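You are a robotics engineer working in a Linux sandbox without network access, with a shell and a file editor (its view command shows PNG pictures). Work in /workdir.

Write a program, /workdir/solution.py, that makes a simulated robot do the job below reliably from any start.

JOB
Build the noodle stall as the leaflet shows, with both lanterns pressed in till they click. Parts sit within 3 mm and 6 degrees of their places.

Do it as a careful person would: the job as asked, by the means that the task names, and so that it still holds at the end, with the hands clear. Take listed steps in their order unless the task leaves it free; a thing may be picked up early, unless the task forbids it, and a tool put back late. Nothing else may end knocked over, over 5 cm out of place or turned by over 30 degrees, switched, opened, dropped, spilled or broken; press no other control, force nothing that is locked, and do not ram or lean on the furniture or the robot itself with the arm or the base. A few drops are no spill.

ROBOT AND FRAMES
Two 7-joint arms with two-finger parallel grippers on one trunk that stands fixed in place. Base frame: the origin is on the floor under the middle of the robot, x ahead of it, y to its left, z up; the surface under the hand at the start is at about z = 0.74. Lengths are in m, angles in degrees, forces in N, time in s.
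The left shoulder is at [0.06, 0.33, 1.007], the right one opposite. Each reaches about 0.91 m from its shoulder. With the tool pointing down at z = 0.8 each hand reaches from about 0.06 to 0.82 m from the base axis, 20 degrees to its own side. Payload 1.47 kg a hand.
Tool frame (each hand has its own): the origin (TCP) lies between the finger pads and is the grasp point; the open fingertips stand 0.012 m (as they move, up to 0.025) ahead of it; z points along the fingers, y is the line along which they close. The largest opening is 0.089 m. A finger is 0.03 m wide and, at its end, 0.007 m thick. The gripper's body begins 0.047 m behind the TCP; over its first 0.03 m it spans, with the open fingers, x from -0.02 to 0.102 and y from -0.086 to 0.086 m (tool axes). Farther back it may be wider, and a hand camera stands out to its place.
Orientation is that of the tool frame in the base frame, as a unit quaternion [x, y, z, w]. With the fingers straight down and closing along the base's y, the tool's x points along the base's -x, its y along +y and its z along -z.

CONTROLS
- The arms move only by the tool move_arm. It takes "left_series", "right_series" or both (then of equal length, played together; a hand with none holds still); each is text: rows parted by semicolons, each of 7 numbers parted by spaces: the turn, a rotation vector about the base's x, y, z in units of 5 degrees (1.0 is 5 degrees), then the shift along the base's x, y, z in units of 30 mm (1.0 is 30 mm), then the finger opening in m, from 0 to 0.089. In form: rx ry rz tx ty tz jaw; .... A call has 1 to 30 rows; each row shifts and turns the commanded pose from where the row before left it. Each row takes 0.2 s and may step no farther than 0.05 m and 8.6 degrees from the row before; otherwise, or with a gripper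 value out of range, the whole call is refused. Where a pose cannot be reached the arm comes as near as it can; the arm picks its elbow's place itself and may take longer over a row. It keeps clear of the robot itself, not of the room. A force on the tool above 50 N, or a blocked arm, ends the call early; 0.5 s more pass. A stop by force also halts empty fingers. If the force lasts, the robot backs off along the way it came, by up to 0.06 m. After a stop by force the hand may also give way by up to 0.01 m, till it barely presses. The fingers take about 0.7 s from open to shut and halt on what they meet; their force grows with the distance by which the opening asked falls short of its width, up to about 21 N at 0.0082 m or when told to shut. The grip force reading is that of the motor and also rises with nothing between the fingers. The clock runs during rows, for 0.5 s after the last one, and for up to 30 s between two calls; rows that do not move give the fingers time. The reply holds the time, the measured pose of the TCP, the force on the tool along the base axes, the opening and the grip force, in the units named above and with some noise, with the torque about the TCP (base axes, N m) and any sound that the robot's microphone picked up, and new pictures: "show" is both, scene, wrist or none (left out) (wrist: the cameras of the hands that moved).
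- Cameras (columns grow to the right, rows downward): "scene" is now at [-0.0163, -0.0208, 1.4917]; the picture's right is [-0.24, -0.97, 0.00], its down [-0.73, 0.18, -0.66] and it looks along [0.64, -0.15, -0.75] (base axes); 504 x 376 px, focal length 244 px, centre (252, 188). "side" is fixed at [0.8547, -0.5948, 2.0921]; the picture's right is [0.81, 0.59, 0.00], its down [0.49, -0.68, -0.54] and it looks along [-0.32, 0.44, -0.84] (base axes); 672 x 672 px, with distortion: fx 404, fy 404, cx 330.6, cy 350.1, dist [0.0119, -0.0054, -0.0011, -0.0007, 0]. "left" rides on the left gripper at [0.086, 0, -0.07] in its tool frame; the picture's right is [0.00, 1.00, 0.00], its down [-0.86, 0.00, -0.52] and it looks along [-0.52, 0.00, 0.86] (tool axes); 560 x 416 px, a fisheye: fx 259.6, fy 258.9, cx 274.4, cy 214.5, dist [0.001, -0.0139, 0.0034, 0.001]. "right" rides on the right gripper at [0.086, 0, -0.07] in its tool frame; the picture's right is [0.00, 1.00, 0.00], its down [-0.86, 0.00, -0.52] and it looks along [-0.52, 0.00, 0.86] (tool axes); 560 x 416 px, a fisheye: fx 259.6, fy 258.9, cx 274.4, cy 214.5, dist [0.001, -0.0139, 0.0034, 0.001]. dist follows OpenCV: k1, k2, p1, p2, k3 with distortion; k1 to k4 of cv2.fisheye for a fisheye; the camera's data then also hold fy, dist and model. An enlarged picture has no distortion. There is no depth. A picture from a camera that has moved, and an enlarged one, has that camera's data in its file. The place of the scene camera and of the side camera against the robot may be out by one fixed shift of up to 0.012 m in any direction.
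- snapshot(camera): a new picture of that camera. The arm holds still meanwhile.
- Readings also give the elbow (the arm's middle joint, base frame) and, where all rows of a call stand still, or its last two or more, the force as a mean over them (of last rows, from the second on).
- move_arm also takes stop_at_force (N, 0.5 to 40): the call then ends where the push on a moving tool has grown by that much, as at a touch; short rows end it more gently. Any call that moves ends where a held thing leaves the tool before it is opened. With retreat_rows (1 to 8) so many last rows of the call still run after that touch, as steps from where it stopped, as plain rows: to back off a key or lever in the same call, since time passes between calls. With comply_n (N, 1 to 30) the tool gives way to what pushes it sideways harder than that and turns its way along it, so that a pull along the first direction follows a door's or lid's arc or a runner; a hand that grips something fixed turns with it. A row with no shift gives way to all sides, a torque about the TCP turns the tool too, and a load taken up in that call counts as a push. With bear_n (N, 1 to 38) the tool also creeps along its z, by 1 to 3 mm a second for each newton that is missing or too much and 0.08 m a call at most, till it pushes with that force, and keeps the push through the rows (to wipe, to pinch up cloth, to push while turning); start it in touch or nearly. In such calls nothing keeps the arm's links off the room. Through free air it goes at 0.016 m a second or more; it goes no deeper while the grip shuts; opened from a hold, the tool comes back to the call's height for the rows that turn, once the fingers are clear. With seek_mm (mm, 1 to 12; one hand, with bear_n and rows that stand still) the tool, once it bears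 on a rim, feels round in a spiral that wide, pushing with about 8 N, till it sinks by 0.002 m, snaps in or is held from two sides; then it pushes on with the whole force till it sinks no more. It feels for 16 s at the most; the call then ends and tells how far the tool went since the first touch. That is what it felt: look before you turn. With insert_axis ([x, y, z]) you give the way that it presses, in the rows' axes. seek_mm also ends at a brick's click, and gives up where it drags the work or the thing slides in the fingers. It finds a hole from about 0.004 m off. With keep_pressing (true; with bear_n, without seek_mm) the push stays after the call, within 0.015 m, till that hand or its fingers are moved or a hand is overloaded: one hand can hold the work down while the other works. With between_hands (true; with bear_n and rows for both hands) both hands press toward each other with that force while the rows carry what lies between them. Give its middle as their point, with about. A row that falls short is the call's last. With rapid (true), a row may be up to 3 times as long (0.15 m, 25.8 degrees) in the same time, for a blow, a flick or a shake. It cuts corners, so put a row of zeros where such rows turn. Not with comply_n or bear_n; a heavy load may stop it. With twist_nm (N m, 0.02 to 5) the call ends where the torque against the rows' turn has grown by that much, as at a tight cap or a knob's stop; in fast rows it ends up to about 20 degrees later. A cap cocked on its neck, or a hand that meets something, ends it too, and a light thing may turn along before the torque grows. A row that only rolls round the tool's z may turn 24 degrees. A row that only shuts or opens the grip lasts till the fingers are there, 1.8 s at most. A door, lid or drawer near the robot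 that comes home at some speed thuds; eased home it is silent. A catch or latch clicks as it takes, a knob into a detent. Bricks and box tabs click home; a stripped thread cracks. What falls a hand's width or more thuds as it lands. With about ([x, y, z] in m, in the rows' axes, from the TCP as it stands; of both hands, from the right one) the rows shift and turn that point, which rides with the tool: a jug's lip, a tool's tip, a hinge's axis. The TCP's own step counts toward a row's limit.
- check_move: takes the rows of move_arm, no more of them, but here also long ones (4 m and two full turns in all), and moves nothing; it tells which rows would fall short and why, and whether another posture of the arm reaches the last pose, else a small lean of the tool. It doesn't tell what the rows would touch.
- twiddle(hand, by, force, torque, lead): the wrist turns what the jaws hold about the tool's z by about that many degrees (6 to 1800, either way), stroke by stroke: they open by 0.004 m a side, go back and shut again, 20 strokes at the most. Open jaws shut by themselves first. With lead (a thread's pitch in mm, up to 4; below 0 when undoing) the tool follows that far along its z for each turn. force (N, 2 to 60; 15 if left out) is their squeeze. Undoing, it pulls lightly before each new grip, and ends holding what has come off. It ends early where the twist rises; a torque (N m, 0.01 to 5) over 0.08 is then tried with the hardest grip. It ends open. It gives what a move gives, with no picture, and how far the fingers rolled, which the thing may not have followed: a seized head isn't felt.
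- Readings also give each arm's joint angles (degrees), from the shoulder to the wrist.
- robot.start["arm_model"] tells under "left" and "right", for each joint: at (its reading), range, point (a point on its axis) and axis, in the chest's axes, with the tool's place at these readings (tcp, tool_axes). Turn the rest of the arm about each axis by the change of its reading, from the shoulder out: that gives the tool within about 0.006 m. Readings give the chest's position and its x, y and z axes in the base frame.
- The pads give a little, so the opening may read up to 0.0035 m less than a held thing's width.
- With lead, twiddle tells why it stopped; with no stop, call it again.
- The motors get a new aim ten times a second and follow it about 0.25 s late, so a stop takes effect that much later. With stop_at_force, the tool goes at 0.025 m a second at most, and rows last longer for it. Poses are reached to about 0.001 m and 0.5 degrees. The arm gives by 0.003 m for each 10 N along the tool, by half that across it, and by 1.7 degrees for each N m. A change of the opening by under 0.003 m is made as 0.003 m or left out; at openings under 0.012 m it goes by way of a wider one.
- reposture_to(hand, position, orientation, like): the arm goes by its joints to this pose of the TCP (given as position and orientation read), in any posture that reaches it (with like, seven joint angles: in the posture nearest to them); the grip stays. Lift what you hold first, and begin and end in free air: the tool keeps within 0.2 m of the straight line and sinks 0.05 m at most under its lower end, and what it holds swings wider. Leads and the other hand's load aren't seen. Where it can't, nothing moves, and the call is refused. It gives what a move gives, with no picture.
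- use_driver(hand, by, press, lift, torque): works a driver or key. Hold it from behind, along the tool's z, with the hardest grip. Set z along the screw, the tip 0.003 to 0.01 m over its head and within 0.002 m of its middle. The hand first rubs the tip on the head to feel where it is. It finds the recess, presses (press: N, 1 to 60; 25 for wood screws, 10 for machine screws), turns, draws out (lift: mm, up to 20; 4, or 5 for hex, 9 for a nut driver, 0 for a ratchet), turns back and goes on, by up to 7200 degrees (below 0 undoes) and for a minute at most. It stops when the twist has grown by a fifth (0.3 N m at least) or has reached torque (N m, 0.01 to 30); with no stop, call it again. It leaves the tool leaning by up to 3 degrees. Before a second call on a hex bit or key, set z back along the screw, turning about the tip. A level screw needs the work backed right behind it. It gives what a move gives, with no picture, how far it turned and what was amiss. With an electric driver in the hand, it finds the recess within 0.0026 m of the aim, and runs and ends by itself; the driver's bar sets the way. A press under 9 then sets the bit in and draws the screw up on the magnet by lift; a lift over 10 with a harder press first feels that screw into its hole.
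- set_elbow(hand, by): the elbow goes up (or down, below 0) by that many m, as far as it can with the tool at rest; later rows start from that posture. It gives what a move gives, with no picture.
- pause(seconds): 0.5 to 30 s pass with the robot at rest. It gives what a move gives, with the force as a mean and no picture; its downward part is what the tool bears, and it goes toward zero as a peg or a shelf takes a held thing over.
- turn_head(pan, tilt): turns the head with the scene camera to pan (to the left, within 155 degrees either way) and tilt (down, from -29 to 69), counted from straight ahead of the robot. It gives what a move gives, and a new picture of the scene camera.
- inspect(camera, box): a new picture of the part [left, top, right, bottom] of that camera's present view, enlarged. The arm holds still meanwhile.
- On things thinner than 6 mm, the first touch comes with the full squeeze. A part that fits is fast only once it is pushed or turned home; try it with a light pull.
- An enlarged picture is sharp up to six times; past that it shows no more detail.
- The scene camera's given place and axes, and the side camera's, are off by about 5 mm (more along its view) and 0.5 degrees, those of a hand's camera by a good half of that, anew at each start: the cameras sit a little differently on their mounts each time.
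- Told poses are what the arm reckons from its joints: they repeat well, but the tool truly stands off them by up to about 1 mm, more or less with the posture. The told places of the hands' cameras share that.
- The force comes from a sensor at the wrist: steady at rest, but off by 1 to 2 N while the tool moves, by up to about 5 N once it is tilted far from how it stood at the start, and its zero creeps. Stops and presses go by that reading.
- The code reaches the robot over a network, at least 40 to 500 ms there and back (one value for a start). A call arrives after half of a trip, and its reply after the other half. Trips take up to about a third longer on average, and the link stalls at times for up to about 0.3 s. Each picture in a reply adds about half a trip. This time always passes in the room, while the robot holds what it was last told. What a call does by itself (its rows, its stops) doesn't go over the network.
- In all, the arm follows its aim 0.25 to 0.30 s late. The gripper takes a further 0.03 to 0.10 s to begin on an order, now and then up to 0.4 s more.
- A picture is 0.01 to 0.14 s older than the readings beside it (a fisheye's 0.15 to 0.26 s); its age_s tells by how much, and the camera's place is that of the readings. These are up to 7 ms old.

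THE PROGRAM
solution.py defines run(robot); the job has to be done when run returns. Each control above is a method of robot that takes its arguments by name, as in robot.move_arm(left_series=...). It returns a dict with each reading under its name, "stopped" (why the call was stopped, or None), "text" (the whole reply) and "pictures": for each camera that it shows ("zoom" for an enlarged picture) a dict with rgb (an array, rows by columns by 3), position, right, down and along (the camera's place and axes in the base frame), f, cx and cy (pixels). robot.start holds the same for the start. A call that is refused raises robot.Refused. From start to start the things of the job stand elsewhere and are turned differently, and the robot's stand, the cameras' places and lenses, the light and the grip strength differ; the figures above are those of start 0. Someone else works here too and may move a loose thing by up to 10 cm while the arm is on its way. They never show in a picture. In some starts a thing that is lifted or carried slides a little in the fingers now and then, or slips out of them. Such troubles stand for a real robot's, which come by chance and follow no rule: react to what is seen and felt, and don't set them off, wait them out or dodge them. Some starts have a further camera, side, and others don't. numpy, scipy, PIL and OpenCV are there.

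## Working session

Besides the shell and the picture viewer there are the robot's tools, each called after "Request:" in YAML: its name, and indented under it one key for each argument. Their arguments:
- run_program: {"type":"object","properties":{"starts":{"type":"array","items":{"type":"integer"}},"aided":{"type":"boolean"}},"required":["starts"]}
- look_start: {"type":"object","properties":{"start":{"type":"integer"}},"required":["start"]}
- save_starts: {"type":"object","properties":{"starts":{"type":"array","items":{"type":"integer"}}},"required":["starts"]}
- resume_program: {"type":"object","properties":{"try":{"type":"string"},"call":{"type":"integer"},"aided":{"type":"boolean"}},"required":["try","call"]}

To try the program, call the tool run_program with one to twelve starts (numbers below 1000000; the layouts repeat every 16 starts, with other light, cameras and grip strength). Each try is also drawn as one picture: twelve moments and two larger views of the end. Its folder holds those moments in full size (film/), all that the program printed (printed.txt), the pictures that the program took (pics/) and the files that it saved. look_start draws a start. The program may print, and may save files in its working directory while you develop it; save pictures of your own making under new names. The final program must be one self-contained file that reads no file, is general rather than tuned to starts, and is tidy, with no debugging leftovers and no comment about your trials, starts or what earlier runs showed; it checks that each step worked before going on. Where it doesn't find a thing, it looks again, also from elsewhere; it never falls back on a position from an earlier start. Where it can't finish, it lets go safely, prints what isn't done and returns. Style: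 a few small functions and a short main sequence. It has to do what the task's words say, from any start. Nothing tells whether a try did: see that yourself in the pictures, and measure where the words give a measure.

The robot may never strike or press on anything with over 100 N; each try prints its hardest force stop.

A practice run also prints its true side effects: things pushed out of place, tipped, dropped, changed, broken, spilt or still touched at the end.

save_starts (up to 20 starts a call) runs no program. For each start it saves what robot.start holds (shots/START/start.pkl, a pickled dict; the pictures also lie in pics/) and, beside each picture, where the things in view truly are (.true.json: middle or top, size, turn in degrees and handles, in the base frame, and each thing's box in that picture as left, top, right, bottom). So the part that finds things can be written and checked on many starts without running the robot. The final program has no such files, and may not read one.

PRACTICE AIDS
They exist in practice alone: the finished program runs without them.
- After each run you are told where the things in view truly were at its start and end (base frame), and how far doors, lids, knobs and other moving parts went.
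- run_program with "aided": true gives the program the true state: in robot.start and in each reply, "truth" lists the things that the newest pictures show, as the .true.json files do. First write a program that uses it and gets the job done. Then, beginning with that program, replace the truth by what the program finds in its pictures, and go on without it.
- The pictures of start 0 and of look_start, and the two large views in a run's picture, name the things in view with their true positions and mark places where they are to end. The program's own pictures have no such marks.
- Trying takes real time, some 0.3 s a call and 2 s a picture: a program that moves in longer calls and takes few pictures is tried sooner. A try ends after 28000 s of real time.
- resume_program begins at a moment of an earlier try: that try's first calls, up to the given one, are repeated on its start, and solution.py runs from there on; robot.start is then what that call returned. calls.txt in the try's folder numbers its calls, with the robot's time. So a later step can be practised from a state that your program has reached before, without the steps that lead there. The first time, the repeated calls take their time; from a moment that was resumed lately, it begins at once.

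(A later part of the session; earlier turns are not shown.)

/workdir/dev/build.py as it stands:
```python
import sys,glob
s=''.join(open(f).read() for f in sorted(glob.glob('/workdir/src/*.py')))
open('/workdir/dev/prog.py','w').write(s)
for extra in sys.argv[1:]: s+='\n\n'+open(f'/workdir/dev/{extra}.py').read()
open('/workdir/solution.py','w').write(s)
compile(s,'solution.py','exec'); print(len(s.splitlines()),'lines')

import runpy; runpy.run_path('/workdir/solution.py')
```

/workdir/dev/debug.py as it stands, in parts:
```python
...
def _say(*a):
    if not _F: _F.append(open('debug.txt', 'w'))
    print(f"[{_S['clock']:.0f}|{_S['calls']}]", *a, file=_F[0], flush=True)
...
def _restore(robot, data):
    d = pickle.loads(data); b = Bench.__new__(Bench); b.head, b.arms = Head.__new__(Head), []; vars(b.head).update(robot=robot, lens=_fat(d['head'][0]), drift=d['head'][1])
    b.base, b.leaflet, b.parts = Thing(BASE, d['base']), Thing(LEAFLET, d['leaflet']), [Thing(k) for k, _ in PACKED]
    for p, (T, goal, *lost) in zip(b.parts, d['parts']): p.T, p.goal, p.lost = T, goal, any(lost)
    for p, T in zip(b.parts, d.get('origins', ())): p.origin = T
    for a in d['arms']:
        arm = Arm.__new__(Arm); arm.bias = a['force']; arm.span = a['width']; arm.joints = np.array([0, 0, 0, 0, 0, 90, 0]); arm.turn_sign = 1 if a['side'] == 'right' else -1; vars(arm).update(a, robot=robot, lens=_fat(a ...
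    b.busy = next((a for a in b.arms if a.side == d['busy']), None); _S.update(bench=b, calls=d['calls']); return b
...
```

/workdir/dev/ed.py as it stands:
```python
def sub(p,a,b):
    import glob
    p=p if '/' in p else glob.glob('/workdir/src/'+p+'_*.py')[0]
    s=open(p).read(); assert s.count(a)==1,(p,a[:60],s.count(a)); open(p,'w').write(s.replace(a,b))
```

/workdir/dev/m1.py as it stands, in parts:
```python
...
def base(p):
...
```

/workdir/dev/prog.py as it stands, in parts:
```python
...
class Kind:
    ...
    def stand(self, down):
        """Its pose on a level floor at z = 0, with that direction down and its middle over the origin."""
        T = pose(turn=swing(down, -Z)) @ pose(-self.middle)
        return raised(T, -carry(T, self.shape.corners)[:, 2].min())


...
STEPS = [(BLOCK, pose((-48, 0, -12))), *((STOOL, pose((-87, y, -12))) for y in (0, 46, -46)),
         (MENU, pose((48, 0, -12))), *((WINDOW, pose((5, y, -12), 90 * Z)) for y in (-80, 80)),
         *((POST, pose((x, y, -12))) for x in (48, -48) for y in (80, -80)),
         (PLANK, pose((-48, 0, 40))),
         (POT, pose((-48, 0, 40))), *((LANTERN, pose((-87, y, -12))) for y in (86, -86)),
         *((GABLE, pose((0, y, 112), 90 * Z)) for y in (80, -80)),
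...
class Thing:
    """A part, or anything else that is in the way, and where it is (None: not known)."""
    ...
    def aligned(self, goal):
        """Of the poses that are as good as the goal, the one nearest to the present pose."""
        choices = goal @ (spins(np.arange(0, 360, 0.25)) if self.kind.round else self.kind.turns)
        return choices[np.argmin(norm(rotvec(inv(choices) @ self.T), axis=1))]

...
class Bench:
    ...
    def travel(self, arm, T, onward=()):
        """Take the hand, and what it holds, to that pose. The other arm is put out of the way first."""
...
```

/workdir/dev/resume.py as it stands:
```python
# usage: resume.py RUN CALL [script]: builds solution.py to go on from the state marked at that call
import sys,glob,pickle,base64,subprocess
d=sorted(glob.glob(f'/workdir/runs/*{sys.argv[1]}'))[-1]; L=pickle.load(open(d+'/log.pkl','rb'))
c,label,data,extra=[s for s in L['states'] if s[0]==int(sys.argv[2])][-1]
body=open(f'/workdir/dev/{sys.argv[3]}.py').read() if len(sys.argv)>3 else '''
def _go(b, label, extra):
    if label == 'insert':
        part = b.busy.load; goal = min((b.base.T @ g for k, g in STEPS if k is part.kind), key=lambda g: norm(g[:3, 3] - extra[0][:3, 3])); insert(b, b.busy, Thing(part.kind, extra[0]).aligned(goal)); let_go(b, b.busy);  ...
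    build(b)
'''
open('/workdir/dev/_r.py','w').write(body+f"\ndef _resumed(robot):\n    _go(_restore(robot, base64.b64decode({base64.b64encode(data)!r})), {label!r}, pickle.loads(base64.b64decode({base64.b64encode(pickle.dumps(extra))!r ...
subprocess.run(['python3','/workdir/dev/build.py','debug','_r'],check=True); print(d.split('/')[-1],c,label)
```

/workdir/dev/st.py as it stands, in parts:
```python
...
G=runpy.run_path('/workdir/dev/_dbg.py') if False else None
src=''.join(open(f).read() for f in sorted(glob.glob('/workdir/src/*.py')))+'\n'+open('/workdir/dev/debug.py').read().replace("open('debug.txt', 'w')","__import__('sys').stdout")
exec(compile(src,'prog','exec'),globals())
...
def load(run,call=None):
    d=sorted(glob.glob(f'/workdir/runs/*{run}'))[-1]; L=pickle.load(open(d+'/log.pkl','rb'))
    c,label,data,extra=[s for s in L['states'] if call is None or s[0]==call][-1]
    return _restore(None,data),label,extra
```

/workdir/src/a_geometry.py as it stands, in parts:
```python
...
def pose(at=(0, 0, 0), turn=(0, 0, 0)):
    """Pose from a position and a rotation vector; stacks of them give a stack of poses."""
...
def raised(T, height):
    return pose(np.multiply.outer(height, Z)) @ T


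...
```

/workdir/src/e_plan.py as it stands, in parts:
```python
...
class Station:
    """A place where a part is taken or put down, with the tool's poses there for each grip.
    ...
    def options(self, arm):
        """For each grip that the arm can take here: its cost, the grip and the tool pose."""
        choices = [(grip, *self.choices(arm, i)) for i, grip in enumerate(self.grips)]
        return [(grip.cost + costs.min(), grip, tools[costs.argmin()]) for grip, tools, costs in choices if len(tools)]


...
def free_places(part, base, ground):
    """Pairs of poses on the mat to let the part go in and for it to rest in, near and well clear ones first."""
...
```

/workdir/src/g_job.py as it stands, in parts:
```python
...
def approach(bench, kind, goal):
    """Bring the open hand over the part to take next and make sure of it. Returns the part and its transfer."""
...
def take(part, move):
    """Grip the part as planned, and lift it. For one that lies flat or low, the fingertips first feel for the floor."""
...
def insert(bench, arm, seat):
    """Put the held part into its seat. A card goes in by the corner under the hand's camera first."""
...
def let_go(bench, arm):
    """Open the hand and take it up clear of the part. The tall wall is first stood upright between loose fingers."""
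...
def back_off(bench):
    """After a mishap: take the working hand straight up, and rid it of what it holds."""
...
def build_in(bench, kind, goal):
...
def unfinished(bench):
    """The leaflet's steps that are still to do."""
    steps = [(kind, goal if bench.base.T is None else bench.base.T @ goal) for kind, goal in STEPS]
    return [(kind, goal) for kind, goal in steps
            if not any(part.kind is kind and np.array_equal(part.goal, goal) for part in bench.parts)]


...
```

```bash
cd /workdir/dev; python3 - <<'EOF'
from ed import sub
sub('/workdir/dev/debug.py',"arm.bias = a['force']; ","arm.bias = a['force']; arm.first_hold = a.get('hold'); ")
open('/workdir/dev/s_put.py','w').write('''
def _go(b, label, extra):
    arm = b.busy; part = arm.load; goal = min((b.base.T @ g for k, g in STEPS if k is part.kind), key=lambda g: norm(g[:3, 3] - extra[0][:3, 3]))
    insert(b, arm, Thing(part.kind, extra[0]).aligned(goal)); let_go(b, arm); part.goal = goal; part.T = goal; _say('STOOL IN')
    for _ in range(2):
        kind, goal = unfinished(b)[0]
        part, move = approach(b, kind, goal); take(part, move); _say('TAKEN', kind.name)
        b.travel(move.arm, raised(move.there, 80))
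        part.origin = pose((2000, 0, 0)) @ part.origin
        back_off(b); _say('PUT BACK', move.arm.load)
        build_in(b, kind, goal)
''')
EOF
python3 resume.py 047_start86 196 s_put
```

```text
2009 lines
047_start86 196 insert
```

Request:
resume_program:
  try: "047_start86"
  call: 196

```text
start 86: the program ran to its end; ended at 525 s after 107 calls; force stops 0; side effects: stall back is still touched; picture: runs/048_start86/film.png
truly, at the start (base frame, m): stall post middle [0.63, -0.322, 0.817], turned -90.0 degrees; stall post middle [0.63, -0.382, 0.817], turned -90.0 degrees; stall post middle [0.63, -0.442, 0.817], turned -90.0 degrees; stall post middle [0.63, -0.502, 0.817], turned -90.0 degrees; peg stool middle [0.684, -0.387, 0.761], turned -140.0 degrees; peg stool middle [0.685, -0.468, 0.761], turned -40.0 degrees; peg stool middle [0.371, -0.424, 0.77], turned -103.0 degrees; menu wall middle [0.46, 0.143, 0.803], turned -90.0 degrees; window wall middle [0.412, 0.193, 0.788], turned -90.0 degrees; window wall middle [0.412, 0.093, 0.788], turned -90.0 degrees; counter block middle [0.566, 0.042, 0.775], turned -112.0 degrees; counter plank middle [0.365, -0.152, 0.762], turned -90.0 degrees; noodle pot middle [0.31, -0.324, 0.751], turned 85.0 degrees; gable beam middle [0.515, -0.382, 0.774], turned 0.0 degrees; gable beam middle [0.465, -0.382, 0.774], turned 0.0 degrees; shop curtain middle [0.412, -0.427, 0.77], turned -90.0 degrees
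truly, at the end (base frame, m): stall post middle [0.63, -0.322, 0.817], turned -90.0 degrees; stall post middle [0.63, -0.382, 0.817], turned -90.0 degrees; stall post middle [0.63, -0.442, 0.817], turned -90.0 degrees; stall post middle [0.63, -0.502, 0.817], turned -90.0 degrees; peg stool middle [0.488, -0.111, 0.776], turned 27.0 degrees; peg stool middle [0.488, -0.203, 0.776], turned -96.0 degrees; peg stool middle [0.488, -0.157, 0.776], turned -71.0 degrees; menu wall middle [0.298, -0.509, 0.988], turned 52.0 degrees; window wall middle [0.412, 0.193, 0.788], turned -90.0 degrees; window wall middle [0.412, 0.093, 0.788], turned -90.0 degrees; counter block middle [0.527, -0.157, 0.781], turned -90.0 degrees; counter plank middle [0.365, -0.152, 0.762], turned -90.0 degrees; noodle pot middle [0.31, -0.324, 0.751], turned 85.0 degrees; gable beam middle [0.515, -0.382, 0.774], turned 0.0 degrees; gable beam middle [0.465, -0.382, 0.774], turned 0.0 degrees; shop curtain middle [0.412, -0.427, 0.77], turned -90.0 degrees
ENDED there is no place to put the menu wall down
```

```bash
cd /workdir/dev; python3 - <<'EOF'
from ed import sub
sub('e','def free_places(part, base, ground):','def free_places(part, stages, base, ground):')
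sub('e','@ np.array(part.kind.stages)','@ np.array(stages)')
sub('e','enumerate(free_places(part, base, ground)[:150])','enumerate(free_places(part, kind.stages, base, ground)[:150])')
sub('e','''    part, width = arm.load, round(arm.span)
''','''    part, kind, width = arm.load, arm.load.kind, round(arm.span)
''')
sub('e','''    for T, _ in free_places(part, base, ground):
        yield from (tool for _, _, tool in Station(part.kind, raised(T, 3), grips, ground).options(arm))
''','''    for stages in (kind.stages, [(kind.stand(-Z), kind.rests[0])]):
        for T, _ in free_places(part, stages, base, ground):
            yield from (tool for _, _, tool in Station(kind, raised(T, 3), grips, ground).options(arm))
''')
EOF
python3 resume.py 047_start86 196 s_put; tail -30 ../runs/048_start86/debug.txt | cut -c1-200
```

```text
2010 lines
047_start86 196 insert
[421|202]   sight foot [-0.27 -1.44 38.9 ] rot [ 0.06 -0.52  0.08] | seat 
[427|204]     lower 12.6 F6: went 13.0 hit False f [ 0.2 -0.1  0.1] [-87.9 -46.2  14.4] tilt 0.2 yaw -60.0
[427|208]   sight foot [-1.2  -0.61 26.3 ] rot [0.18 0.13 0.01] | seat 
[433|210]     lower 9.9 F6: went 9.8 hit False f [0.3 0.1 0.4] [-87.7 -47.    4.5] tilt 0.2 yaw -59.9
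[437|213]       off by [-1.54 -1.02 -0.64] [-18.7, 27.1, 36.4, 110.2, -10.4, 67.7, 21.8]
[442|214]     lower 20.8 F6: went 16.2 hit True f [ 0.  -0.1  0.4] [-87.  -45.9 -11.4] tilt 0.2 yaw -59.9
[442|218]   fit#13 stool [8, 9, 10, 11] 0.72 moved [ 0.9 -0.2  0.1] [-0.1 -0.1 -0.1]
[442|218]   fit#15 stool [10, 11] 0.68 moved [-0.1  0.   0.8] [  0.2 -11.7  -0.1]
[442|218]   fit#16 stool [8, 9, 10, 11] 0.51 moved [ 0.  -0.   0.3] [-0.3  2.4 -0.2]
[442|218]   fit#17 stool [10, 11] 0.73 moved [ 0.2 -0.1  2.1] [  0.5 -21.6  -0.2]
[442|218]   fit#18 stool [8, 9, 10, 11] 0.54 moved [0.  0.4 0.6] [-0.5 -0.6 -0.3]
[442|218]   fit#19 stool [10, 11] 0.72 moved [ 2.5 -0.1  3.8] [-0.   4.2  0. ]
[442|218]   fit#20 stool [8, 9, 10, 11] 0.69 moved [-1.5 -0.1  3.3] [-0.1 -4.4  0. ]
[442|218]   fit#21 stool [10, 11] 0.51 moved [2.4 0.1 2.4] [ 0.1  0.4 -0. ]
[442|218]   fit#22 stool [8, 9, 10, 11] 0.52 moved [ 0.8  0.  -0.4] [ 0.   0.2 -0. ]
[442|218]   fit#23 stool [10, 11] 0.52 moved [ 3.5 -0.   7.8] [-0.1  5.3  0. ]
[442|218]   fit#24 stool [8, 9, 10, 11] 0.43 moved [-0.5 -0.1  0.7] [ 0.2 -0.2 -0. ]
[442|218]   fit#25 stool [10, 11] 0.73 moved [-0.7 -0.   0.2] [-0.1  1.3  0. ]
[442|218]   fit#26 stool [8, 9, 10, 11] 0.69 moved [ 1.  -0.5  0.1] [-0.2 -1.6  0. ]
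[442|218]   sight foot [0.81 0.12 0.68] rot [ 0.01 -0.43  0.02] | seat 
[453|222] STOOL IN
[470|230]     shut right 4.1 [-115.   300.6   90.3] tilt 0.4 yaw 90.3 roll -27 f [0.5 0.4 0.1]
[472|231] TAKEN menu wall
[478|233]       joints right [ -6.  26.  29.  89. -13.  68. -65.]
[481|235]       no reach right hand would fall short: row 2, 3, 4, 5, 6, 7, 8, 9, 10, 11, 12, 13, 14, 15, 16, 17, 18, 19, 20, 21, 22, 23 (row 2: the arm is stretched; short by
[499|254]       no reach right hand would fall short: row 5, 6, 7, 8, 9, 10, 11, 12, 13, 14, 15, 16, 17, 18, 19, 20, 21, 22, 23 (row 5: the arm is stretched; short by 0.014 m 
[499|269]   TROUBLE there is no free way for the right arm
[518|288]       no reach right hand would fall short: row 5, 6, 7, 8, 9, 10, 11, 12, 13, 14, 15, 16, 17, 18, 19, 20, 21, 22, 23 (row 5: the arm is stretched; short by 0.014 m 
[518|303]   TROUBLE there is no free way for the right arm
[518|303] end 418s real
```

Request:
resume_program:
  try: "047_start86"
  call: 196

```text
start 86: the program ran to its end; ended at 879 s after 224 calls; force stops 1, the hardest at 50 N; side effects: none; picture: runs/049_start86/film.png
truly, at the start (base frame, m): stall post middle [0.63, -0.322, 0.817], turned -90.0 degrees; stall post middle [0.63, -0.382, 0.817], turned -90.0 degrees; stall post middle [0.63, -0.442, 0.817], turned -90.0 degrees; stall post middle [0.63, -0.502, 0.817], turned -90.0 degrees; peg stool middle [0.684, -0.387, 0.761], turned -140.0 degrees; peg stool middle [0.685, -0.468, 0.761], turned -40.0 degrees; peg stool middle [0.371, -0.424, 0.77], turned -103.0 degrees; menu wall middle [0.46, 0.143, 0.803], turned -90.0 degrees; window wall middle [0.412, 0.193, 0.788], turned -90.0 degrees; window wall middle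 [0.412, 0.093, 0.788], turned -90.0 degrees; counter block middle [0.566, 0.042, 0.775], turned -112.0 degrees; counter plank middle [0.365, -0.152, 0.762], turned -90.0 degrees; noodle pot middle [0.31, -0.324, 0.751], turned 85.0 degrees; gable beam middle [0.515, -0.382, 0.774], turned 0.0 degrees; gable beam middle [0.465, -0.382, 0.774], turned 0.0 degrees; shop curtain middle [0.412, -0.427, 0.77], turned -90.0 degrees
truly, at the end (base frame, m): stall post middle [0.627, -0.321, 0.817], turned -89.0 degrees; stall post middle [0.627, -0.381, 0.817], turned -89.0 degrees; stall post middle [0.628, -0.441, 0.817], turned -89.0 degrees; stall post middle [0.628, -0.501, 0.817], turned -89.0 degrees; peg stool middle [0.483, -0.111, 0.776], turned 27.0 degrees; peg stool middle [0.483, -0.203, 0.776], turned -96.0 degrees; peg stool middle [0.483, -0.157, 0.776], turned -71.0 degrees; menu wall middle [0.529, 0.125, 0.754], turned 1.0 degrees; window wall middle [0.404, 0.192, 0.788], turned -89.0 degrees; window wall middle [0.405, 0.092, 0.788], turned -89.0 degrees; counter block middle [0.522, -0.156, 0.781], turned -89.0 degrees; counter plank middle [0.36, -0.153, 0.762], turned -90.0 degrees; noodle pot middle [0.31, -0.324, 0.751], turned 85.0 degrees; gable beam middle [0.512, -0.382, 0.774], turned 1.0 degrees; gable beam middle [0.462, -0.382, 0.774], turned 1.0 degrees; shop curtain middle [0.41, -0.428, 0.77], turned -89.0 degrees
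Trying again: the fingers missed the menu wall.
Trying again: the menu wall slipped out of the fingers.
Trying again: there is no way to grip the menu wall.
Trying again: there is no way to grip the menu wall.
Trying again: there is no way to grip the menu wall.
ABORTED
```

```bash
cd /workdir/dev; sed -n '24,200p' ../runs/049_start86/debug.txt | cut -c1-230
```

```text
[450|224]   fit#34 stool [14, 15] 0.69 moved [-2.4  0.1  4. ] [-0.1 -6.9 -0.1]
[450|224]   fit#35 stool [12, 13, 14, 15] 0.45 moved [-0.3  0.2 -0.1] [-0.3 -1.6 -0.8]
[450|224]   fit#36 stool [14, 15] 0.62 moved [ 2.8 -0.3  3.1] [ 0.2 -5.7 -0.1]
[450|224]   fit#37 stool [12, 13, 14, 15] 0.39 moved [-1.7  0.4  2.7] [-0.2 -0.2 -0.2]
[450|224]   fit#38 stool [14, 15] 0.40 moved [7.  0.  5.2] [ 0.1 -4.8 -0. ]
[450|224]   fit#39 stool [12, 13, 14, 15] 0.59 moved [ 0.2 -0.3 -0. ] [-0.1 -5.  -0.1]
[450|224]   fit#40 stool [14, 15] 0.53 moved [16.   0.4  1.9] [-0.1 -1.3  0.1]
[450|224]   fit#41 stool [12, 13, 14, 15] 0.59 moved [ 0.   0.  -1.8] [-0.  -0.9 -0. ]
[450|224]   fit#42 stool [14, 15] 0.87 moved [-0.1 -0.2  0.8] [-0.1 -0.1 -0. ]
[450|224]   fit#43 stool [12, 13, 14, 15] 0.79 moved [-0.2 -0.3 -0.7] [-0.1  0.  -0.6]
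[450|224]   sight foot [-0.49 -0.43 19.78] rot [-0.25  0.36  0.05] | seat 
[457|226]     lower 2.4 F6: went 1.9 hit False f [0.6 0.1 0.1] [-86.7 -45.8   5.6] tilt 0.3 yaw -60.1
[461|228]     lower 21.7 F6: went 6.7 hit True f [ 0.1 -0.1  0.1] [-87.  -45.8  -1. ] tilt 0.3 yaw -60.1
[465|230]       relax from f [0.7 0.5 4.7] went [-0.5  0.1  0.1] [-0.11 -0.    0.02]
[465|230]     press (7,) went [ -0.12   0.11 -10.7 ] f [ 1.6 -0.2 -0.2] [-87.1 -45.8 -11.7] tilt 0.2 yaw -60.1
[465|234]   fit#49 stool [18, 19] 0.73 moved [ 4.8  0.  -3.9] [  0.2 -10.8  -0.1]
[465|234]   fit#50 stool [16, 17, 18, 19] 0.65 moved [ 0.3 -0.2  0.4] [ 0.4 -2.   0.1]
[465|234]   fit#51 stool [18, 19] 0.50 moved [ 1.7  0.2 -3.4] [  0.2 -22.1  -0.2]
[465|234]   fit#52 stool [16, 17, 18, 19] 0.89 moved [-0.1 -0.1  0.4] [-0.1 -2.1 -0. ]
[465|234]   fit#53 stool [18, 19] 0.82 moved [2.7 0.  5.1] [ 0.1 -4.6 -0. ]
[465|234]   fit#54 stool [16, 17, 18, 19] 0.73 moved [-2.5  0.2  2.1] [-0.1  5.2  0.5]
[465|234]   fit#55 stool [18, 19] 0.67 moved [1.8 0.  0.2] [-0.1  3.8  0. ]
[465|234]   fit#56 stool [16, 17, 18, 19] 0.72 moved [-0.1  0.1  1.5] [0.  0.9 0. ]
[465|234]   fit#57 stool [18, 19] 0.58 moved [4.1 0.  6.6] [0.1 0.5 0. ]
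[465|234]   fit#58 stool [16, 17, 18, 19] 0.54 moved [-0.1  0.1  0.9] [0.1 0.2 0. ]
[465|234]   fit#59 stool [18, 19] 0.71 moved [-0.5 -0.1  0.7] [-0.   0.6  0. ]
[465|234]   sight foot [-0.08  0.19  0.58] rot [0.01 0.4  0.08] | seat 
[476|238] STOOL IN
[495|245]   find#0 menu wall 21 False
[508|248]   find#1 menu wall 22 [-113.8  299.3  -18.1] tilt 0.9 yaw -0.0
[523|255]     shut right 4.1 [-115.6  300.5   89.3] tilt 0.9 yaw 90.3 roll -25 f [-0.9  0.2  0.1]
[525|256] TAKEN menu wall
[532|258]       joints right [ -9.  27.  33.  89. -16.  68. -63.]
[534|260]       no reach right hand would fall short: row 2, 3, 4, 5, 6, 7, 8, 9, 10, 11, 12, 13, 14, 15, 16, 17, 18, 19, 20, 21, 22, 23 (row 2: the arm is stretched; short by
[553|279]       no reach right hand would fall short: row 5, 6, 7, 8, 9, 10, 11, 12, 13, 14, 15, 16, 17, 18, 19, 20, 21, 22, 23 (row 5: the arm is stretched; short by 0.011 m 
[553|294]   TROUBLE there is no free way for the right arm
[572|313]       no reach right hand would fall short: row 5, 6, 7, 8, 9, 10, 11, 12, 13, 14, 15, 16, 17, 18, 19, 20, 21, 22, 23 (row 5: the arm is stretched; short by 0.011 m 
[572|328]   TROUBLE there is no free way for the right arm
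[594|331]       joints right [   9.   39.   35.   83.  -24.   65. -132.]
[598|334]     lower 16.0 F6: went 15.9 hit False f [ 0.  -0.2  0. ] [  0.2 179.9 -10.9] tilt 0.1 yaw 90.1
[601|335]     lower 16.0 F4: went 2.3 hit True f [-0.2 -0.1  0.5] [  0.3 180.  -13.2] tilt 0.0 yaw 90.1
[610|341] PUT BACK None
[610|341] STEP menu wall [ 48.  -0. -12.] tilt 0.0 yaw -0.0
[623|344]   find#2 menu wall 24 [ -4.3 180.4 -15.6] tilt 89.6 yaw -117.0
[623|344]   plan menu wall [ -4.3 180.4 -15.6] tilt 89.6 yaw -117.0 cost 26.5 final False 26s
[656|352]   fit#69 menu wall [25] 0.91 moved [-1.9  0.7  2. ] [ 0.3 -0.3  0.1]
[656|352]   plan menu wall [ -0.8 288.9 -14.2] tilt 89.9 yaw 157.2 cost 28.2 final False 3s
[669|355]       off by [-0.66  0.49 -1.62] [-24.1, -35.4, -24.7, 135.2, 4.9, 84.6, 69.7]
[681|359]   fit#71 menu wall [26] 0.99 moved [ 1.3 -0.3 -2.1] [-0.2  0.3 -0.1]
[681|359]   plan menu wall [ -4.8 180.8 -16.3] tilt 89.8 yaw -132.8 cost 26.5 final False 2s
[696|362]       off by [-0.32 -1.4   1.41] [-60.3, -31.9, 3.3, 134.7, 20.3, 84.8, 67.1]
[706|365]       off by [-1.05  0.01  1.6 ] [22.4, 41.3, 6.7, 83.7, -4.9, 55.4, -17.6]
[706|366]   fit#73 menu wall [27] 0.92 moved [-1.3  0.5  2.4] [ 0.2 -0.3  0.1]
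[719|372]     ! the force on the tool passed its limit at 50 N (the readings are from after the stop); the commanded pose is n | stops so far: 1, the hardest at 50 N
[719|372]     shut left 0.0 [ 48.1 193.7   7.3] tilt 0.1 yaw -47.9 roll 17 f [-1.1  2.   2.7]
[719|372]   TROUBLE the fingers missed the menu wall
[720|373]     ! the held thing left the tool; the commanded pose is now the measured one | stops so far: 1, the hardest at 50 N
[720|373]     follow failed left want [ 48.1 193.7  37.3] tilt 0.1 yaw -47.9 at [ 48.6 192.8  18.4] tilt 0.4 yaw -47.9 [22.7, 44.4, 6.4, 83.7, -5.6, 52.0, -17.2] [0.2 0.6 0.4]
[725|375]     !  | stops so far: 1, the hardest at 50 N
[725|376]   find#3 menu wall 28 [-29.4 209.  -12.1] tilt 89.0 yaw -62.8
[725|376]   plan menu wall [-29.4 209.  -12.1] tilt 89.0 yaw -62.8 cost 28.0 final False 10s
[738|378]     !  | stops so far: 1, the hardest at 50 N
[746|380]     !  | stops so far: 1, the hardest at 50 N
[750|381]     !  | stops so far: 1, the hardest at 50 N
[752|382]     !  | stops so far: 1, the hardest at 50 N
[752|383]   fit#75 menu wall [29] 0.99 moved [ 0.8 -0.9 -2.9] [ 0.8  0.7 -0.1]
[754|384]     !  | stops so far: 1, the hardest at 50 N
[755|385]     !  | stops so far: 1, the hardest at 50 N
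[756|386]     !  | stops so far: 1, the hardest at 50 N
[758|387]     !  | stops so far: 1, the hardest at 50 N
[760|388]     !  | stops so far: 1, the hardest at 50 N
[764|389]     !  | stops so far: 1, the hardest at 50 N
[766|390]     !  | stops so far: 1, the hardest at 50 N
[766|390]     shut right 37.3 [ 25.4 221.8   5.2] tilt 0.1 yaw 132.1 roll -83 f [-0.1 -4.1 15.1]
[769|391]     !  | stops so far: 1, the hardest at 50 N
[769|391]   TROUBLE the menu wall slipped out of the fingers
[771|392]     !  | stops so far: 1, the hardest at 50 N
[774|393]     !  | stops so far: 1, the hardest at 50 N
[774|393]       off by [-6.35  3.59 -0.99] [18.3, 51.9, 28.9, 70.0, -25.0, 64.0, -83.9]
[778|395]     !  | stops so far: 1, the hardest at 50 N
[778|396]   find#4 menu wall 30 [-45.  228.3 -15.2] tilt 88.9 yaw 58.9
[778|396]   TROUBLE there is no way to grip the menu wall
[793|397]     !  | stops so far: 1, the hardest at 50 N
[796|399]     !  | stops so far: 1, the hardest at 50 N
[796|400]   find#5 menu wall 31 [-45.7 228.3 -15.5] tilt 82.0 yaw 96.0
[796|400]   plan menu wall [-45.7 228.3 -15.5] tilt 82.0 yaw 96.0 cost 9.6 final False 15s
[816|402]     !  | stops so far: 1, the hardest at 50 N
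[816|403]   fit#77 menu wall [32] 0.46 moved [ 0.4 -0.1 -0.6] [-0.  -0.   0.1]
[816|403]   fit#78 menu wall [32] 0.47 moved [-0.   0.1 -0.5] [-0.3  0.1 -0. ]
[816|403]   fit#79 menu wall [32] 0.88 moved [ 0.   0.4 -8.7] [-4.5 -0.7  0.2]
[816|403]   fit#81 menu wall [32] 0.98 moved [ 0.4 -0.1 -0.9] [-5.6 -0.5  0.2]
[823|405]     !  | stops so far: 1, the hardest at 50 N
[823|405]       off by [-1.34  1.24 -0.75] [56.9, 25.4, -0.7, 92.1, -26.3, 51.0, 70.9]
[823|406]   find#6 menu wall 33 [-45.3 228.3 -16.1] tilt 86.2 yaw 94.6
[823|406]   TROUBLE there is no way to grip the menu wall
[836|407]     !  | stops so far: 1, the hardest at 50 N
[839|409]     !  | stops so far: 1, the hardest at 50 N
[839|410]   find#7 menu wall 34 [-46.1 228.8 -15.2] tilt 82.4 yaw 98.3
[839|410]   plan menu wall [-46.1 228.8 -15.2] tilt 82.4 yaw 98.3 cost 9.6 final False 13s
[854|412]     !  | stops so far: 1, the hardest at 50 N
[854|413]   fit#83 menu wall [35] 0.44 moved [ 0.4 -0.5 -0.6] [ 0.1 -0.2  0.1]
[854|413]   fit#84 menu wall [35] 0.46 moved [-0.   0.  -0.4] [-0.2 -0.3  0.1]
[854|413]   fit#85 menu wall [35] 0.88 moved [ 0.5 -0.1 -8.4] [-4.1 -1.   0.3]
[854|413]   fit#87 menu wall [35] 0.97 moved [ 1.  -0.5 -1.2] [-5.4 -0.8  0.3]
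[861|415]     !  | stops so far: 1, the hardest at 50 N
[861|416]   find#8 menu wall 36 [-45.3 228.3 -16. ] tilt 86.0 yaw 95.4
[861|416]   TROUBLE there is no way to grip the menu wall
[875|417]     !  | stops so far: 1, the hardest at 50 N
[878|419]     !  | stops so far: 1, the hardest at 50 N
[878|420]   find#9 menu wall 37 [-45.4 228.3 -16.1] tilt 88.5 yaw 79.8
[878|420]   TROUBLE there is no way to grip the menu wall
[878|420] end 595s real
```

View /workdir/runs/049_start86/film.png

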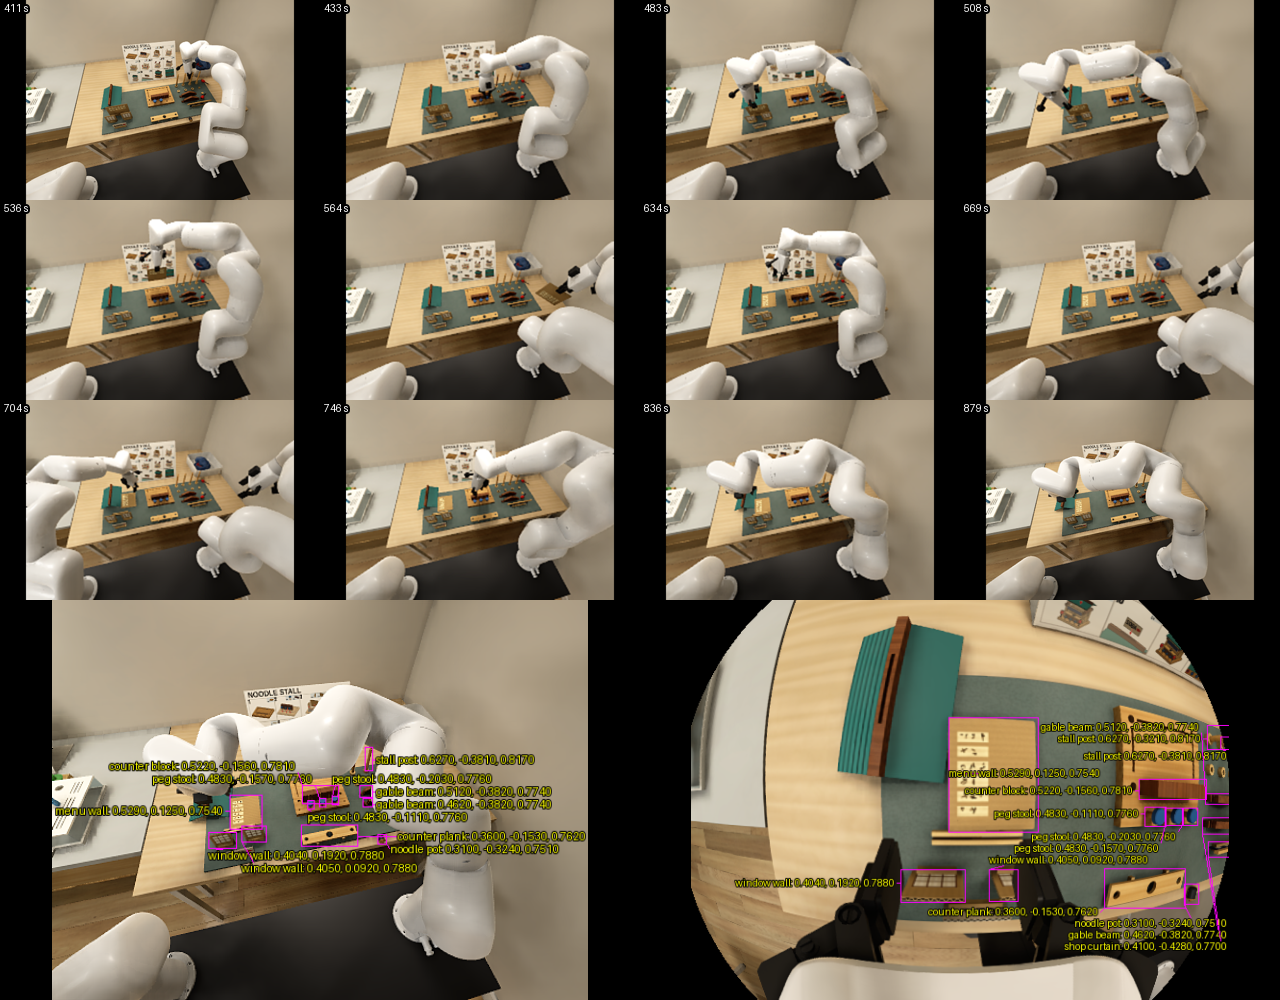

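```bash
cd /workdir; sed -n '1,23p' runs/049_start86/debug.txt | cut -c1-200; for f in runs/*/debug.txt; do if grep -q "plan menu wall .* tilt 8" $f; then echo == $f; grep -A14 "plan menu wall .* tilt [89]" $f | grep "plan menu\|shut\|TROUBLE\|lower\|DONE" | head -12 | cut -c1-150; fi; done
```

```text
[421|198]       joints right [-18.  24.  36. 110.  -8.  70.  21.]
[421|202]   sight foot [-0.82 -0.73 39.08] rot [ 0.12 -0.6  -0.07] | seat 
[425|203]       off by [-1.37 -1.18 -0.42] [-18.4, 24.2, 35.8, 109.7, -8.2, 70.4, 20.4]
[427|204]     lower 12.6 F6: went 12.3 hit False f [0.2 0.  0.1] [-87.8 -46.4  14.8] tilt 0.2 yaw -59.6
[427|208]   sight foot [-1.18 -0.67 26.66] rot [0.31 0.07 0.11] | seat 
[433|210]     lower 9.4 F6: went 9.5 hit False f [0.3 0.1 0.2] [-86.5 -45.7   5. ] tilt 0.3 yaw -59.9
[443|215]     lower 20.9 F6: went 16.6 hit True f [ 0.3 -0.2  0.7] [-87.3 -46.1 -11.6] tilt 0.3 yaw -60.0
[443|219]   fit#13 stool [8, 9, 10, 11] 0.73 moved [0.9 0.4 0. ] [-0.2 -0.3  0. ]
[443|219]   fit#15 stool [10, 11] 0.67 moved [ 4.4 -0.1 -2.7] [  0.3 -10.3  -0.1]
[443|219]   fit#16 stool [8, 9, 10, 11] 0.92 moved [-2.1 -0.   0.3] [ -0.1 -13.4  -0.1]
[443|219]   fit#17 stool [10, 11] 0.71 moved [ 2.9  0.1 -1.5] [  0.3 -14.7  -0. ]
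[443|219]   fit#18 stool [8, 9, 10, 11] 0.46 moved [-2.6  0.3  2.9] [-0.2  3.2  0. ]
[443|219]   fit#19 stool [10, 11] 0.64 moved [ 2.7 -0.1  3.9] [ 0.1  4.3 -0. ]
[443|219]   fit#20 stool [8, 9, 10, 11] 0.73 moved [-1.9  0.5  3.2] [-0.2 -4.6 -0. ]
[443|219]   fit#21 stool [10, 11] 0.61 moved [1.7 0.2 0.6] [-0.1  8.   0. ]
[443|219]   fit#23 stool [10, 11] 0.62 moved [2.6 0.1 5.8] [-0.1 11.2 -0. ]
[443|219]   fit#24 stool [8, 9, 10, 11] 0.67 moved [-0.6  0.   0.7] [0.  0.4 0. ]
[443|219]   fit#26 stool [8, 9, 10, 11] 0.73 moved [ 0.7 -0.1 -0.2] [-0.1 -0.6 -0.1]
[443|219]   sight foot [16.76 -0.19  1.19] rot [  0.03 -23.49   0.04] | seat 
[450|224]   fit#30 stool [12, 13, 14, 15] 0.42 moved [-2.   0.2  3.9] [-0.4  1.8 -0.1]
[450|224]   fit#31 stool [12, 13, 14, 15] 0.40 moved [-0.7 -0.3 -0.2] [ 1.1 -2.8  0.6]
[450|224]   fit#32 stool [14, 15] 0.73 moved [-2.6  0.1  4.4] [-0.2 -6.8 -0.2]
[450|224]   fit#33 stool [12, 13, 14, 15] 0.40 moved [-0.   0.2 -1.3] [-0.4 -1.9  0.1]
== runs/030_start36/debug.txt
[753|360]   plan menu wall [-379.7   85.5   -7.7] tilt 81.3 yaw -1.8 cost 28.0 final False 126s
[794|371]   plan menu wall [-383.1  -50.   -26.9] tilt 89.7 yaw 100.2 cost 29.4 final False 8s
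[805|374]   plan menu wall [-384.1  -54.1  -21. ] tilt 88.3 yaw 57.5 cost 28.2 final False 1s
[818|381]     shut left 0.0 [-366.3 -105.3   -2.2] tilt 4.8 yaw 44.4 roll -114 f [-0.4  0.5 -0.7]
[818|381]   TROUBLE the fingers missed the menu wall
[826|386]   plan menu wall [-382.6 -109.1    3. ] tilt 80.2 yaw -3.6 cost 29.6 final False 8s
[839|392]   plan menu wall [-382.7 -224.7  -24.9] tilt 89.7 yaw 75.5 cost 33.4 final False 8s
[855|399]     shut left 0.0 [-366.  -174.4  -13. ] tilt 0.3 yaw -45.2 roll -35 f [-0.3  0.3 -0.6]
[855|399]   TROUBLE the fingers missed the menu wall
[863|404]   plan menu wall [-383.6 -266.7  -12.7] tilt 86.2 yaw 16.8 cost 33.2 final False 8s
[894|415]   plan menu wall [-378.6 -273.4   -9.1] tilt 83.9 yaw 48.7 cost 36.8 final False 7s
[928|425]   plan menu wall [-383.7 -294.1  -13.1] tilt 86.5 yaw 58.5 cost 37.6 final False 11s
== runs/049_start86/debug.txt
[623|344]   plan menu wall [ -4.3 180.4 -15.6] tilt 89.6 yaw -117.0 cost 26.5 final False 26s
[656|352]   plan menu wall [ -0.8 288.9 -14.2] tilt 89.9 yaw 157.2 cost 28.2 final False 3s
[681|359]   plan menu wall [ -4.8 180.8 -16.3] tilt 89.8 yaw -132.8 cost 26.5 final False 2s
[719|372]     shut left 0.0 [ 48.1 193.7   7.3] tilt 0.1 yaw -47.9 roll 17 f [-1.1  2.   2.7]
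[719|372]   TROUBLE the fingers missed the menu wall
[725|376]   plan menu wall [-29.4 209.  -12.1] tilt 89.0 yaw -62.8 cost 28.0 final False 10s
[766|390]     shut right 37.3 [ 25.4 221.8   5.2] tilt 0.1 yaw 132.1 roll -83 f [-0.1 -4.1 15.1]
[796|400]   plan menu wall [-45.7 228.3 -15.5] tilt 82.0 yaw 96.0 cost 9.6 final False 15s
[823|406]   TROUBLE there is no way to grip the menu wall
[839|410]   plan menu wall [-46.1 228.8 -15.2] tilt 82.4 yaw 98.3 cost 9.6 final False 13s
[861|416]   TROUBLE there is no way to grip the menu wall
[878|420]   TROUBLE there is no way to grip the menu wall
```

```bash
cd /workdir; for f in $(grep -l "menu wall slipped" runs/*/debug.txt); do echo == $f; grep -A22 "menu wall slipped" $f | grep "menu\|shut\|TROUBLE\|DONE" | grep -v "fit#" | head -14 | cut -c1-150; done; cat dev/s_menu.py
```

```text
== runs/047_start85/debug.txt
[456|249]   TROUBLE the menu wall slipped out of the fingers
[462|253]   find#11 menu wall 84 [-99.4 298.8 -16.3] tilt 7.6 yaw 0.0
[476|260]   find#12 menu wall 86 [-112.5  299.7  -17.9] tilt 0.0 yaw -0.2
[493|270]     shut right 4.0 [-114.1  299.8   88.7] tilt 0.2 yaw -90.2 roll 151 f [0.5 0.  0.3]
[525|298]   DONE menu wall foot [ 0.04 -0.26 -0.21] rot [0.18 0.05 0.25]
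[542|305]     shut right 4.0 [-162.7  350.1   60. ] tilt 0.4 yaw 90.2 roll -15 f [0.  0.2 0.1]
== runs/049_start86/debug.txt
[769|391]   TROUBLE the menu wall slipped out of the fingers
[778|396]   find#4 menu wall 30 [-45.  228.3 -15.2] tilt 88.9 yaw 58.9
[778|396]   TROUBLE there is no way to grip the menu wall
[796|400]   find#5 menu wall 31 [-45.7 228.3 -15.5] tilt 82.0 yaw 96.0
[796|400]   plan menu wall [-45.7 228.3 -15.5] tilt 82.0 yaw 96.0 cost 9.6 final False 15s
[823|406]   find#6 menu wall 33 [-45.3 228.3 -16.1] tilt 86.2 yaw 94.6
[823|406]   TROUBLE there is no way to grip the menu wall
[839|410]   find#7 menu wall 34 [-46.1 228.8 -15.2] tilt 82.4 yaw 98.3
def _go(b, label, extra):
    arm = b.busy; part = arm.load; goal = b.base.T @ STEPS[4][1]
    insert(b, arm, Thing(part.kind, extra[0]).aligned(goal))
    def tell(word):
        t = Thing(MENU, part.T); views = b.watch(arm, part.corners)
        r = [fit(t, views, b.things(part), (1, 1, 1, 1, 2, 1)) for _ in range(2)][-1]
        print(word, f'{arm.width:.1f} {r:.2f}', _off(t, goal), 'tool', _rel(arm.T), arm.force)
    tell('held'); arm.load = None
    for w in (16, 6, 16):
        arm.grip(w); tell(f'grip {w}')
    arm.move(raised(arm.aim, 20), 4); tell('up')
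    arm.move(raised(arm.aim, 40)); arm.grip(60); tell('up')
```

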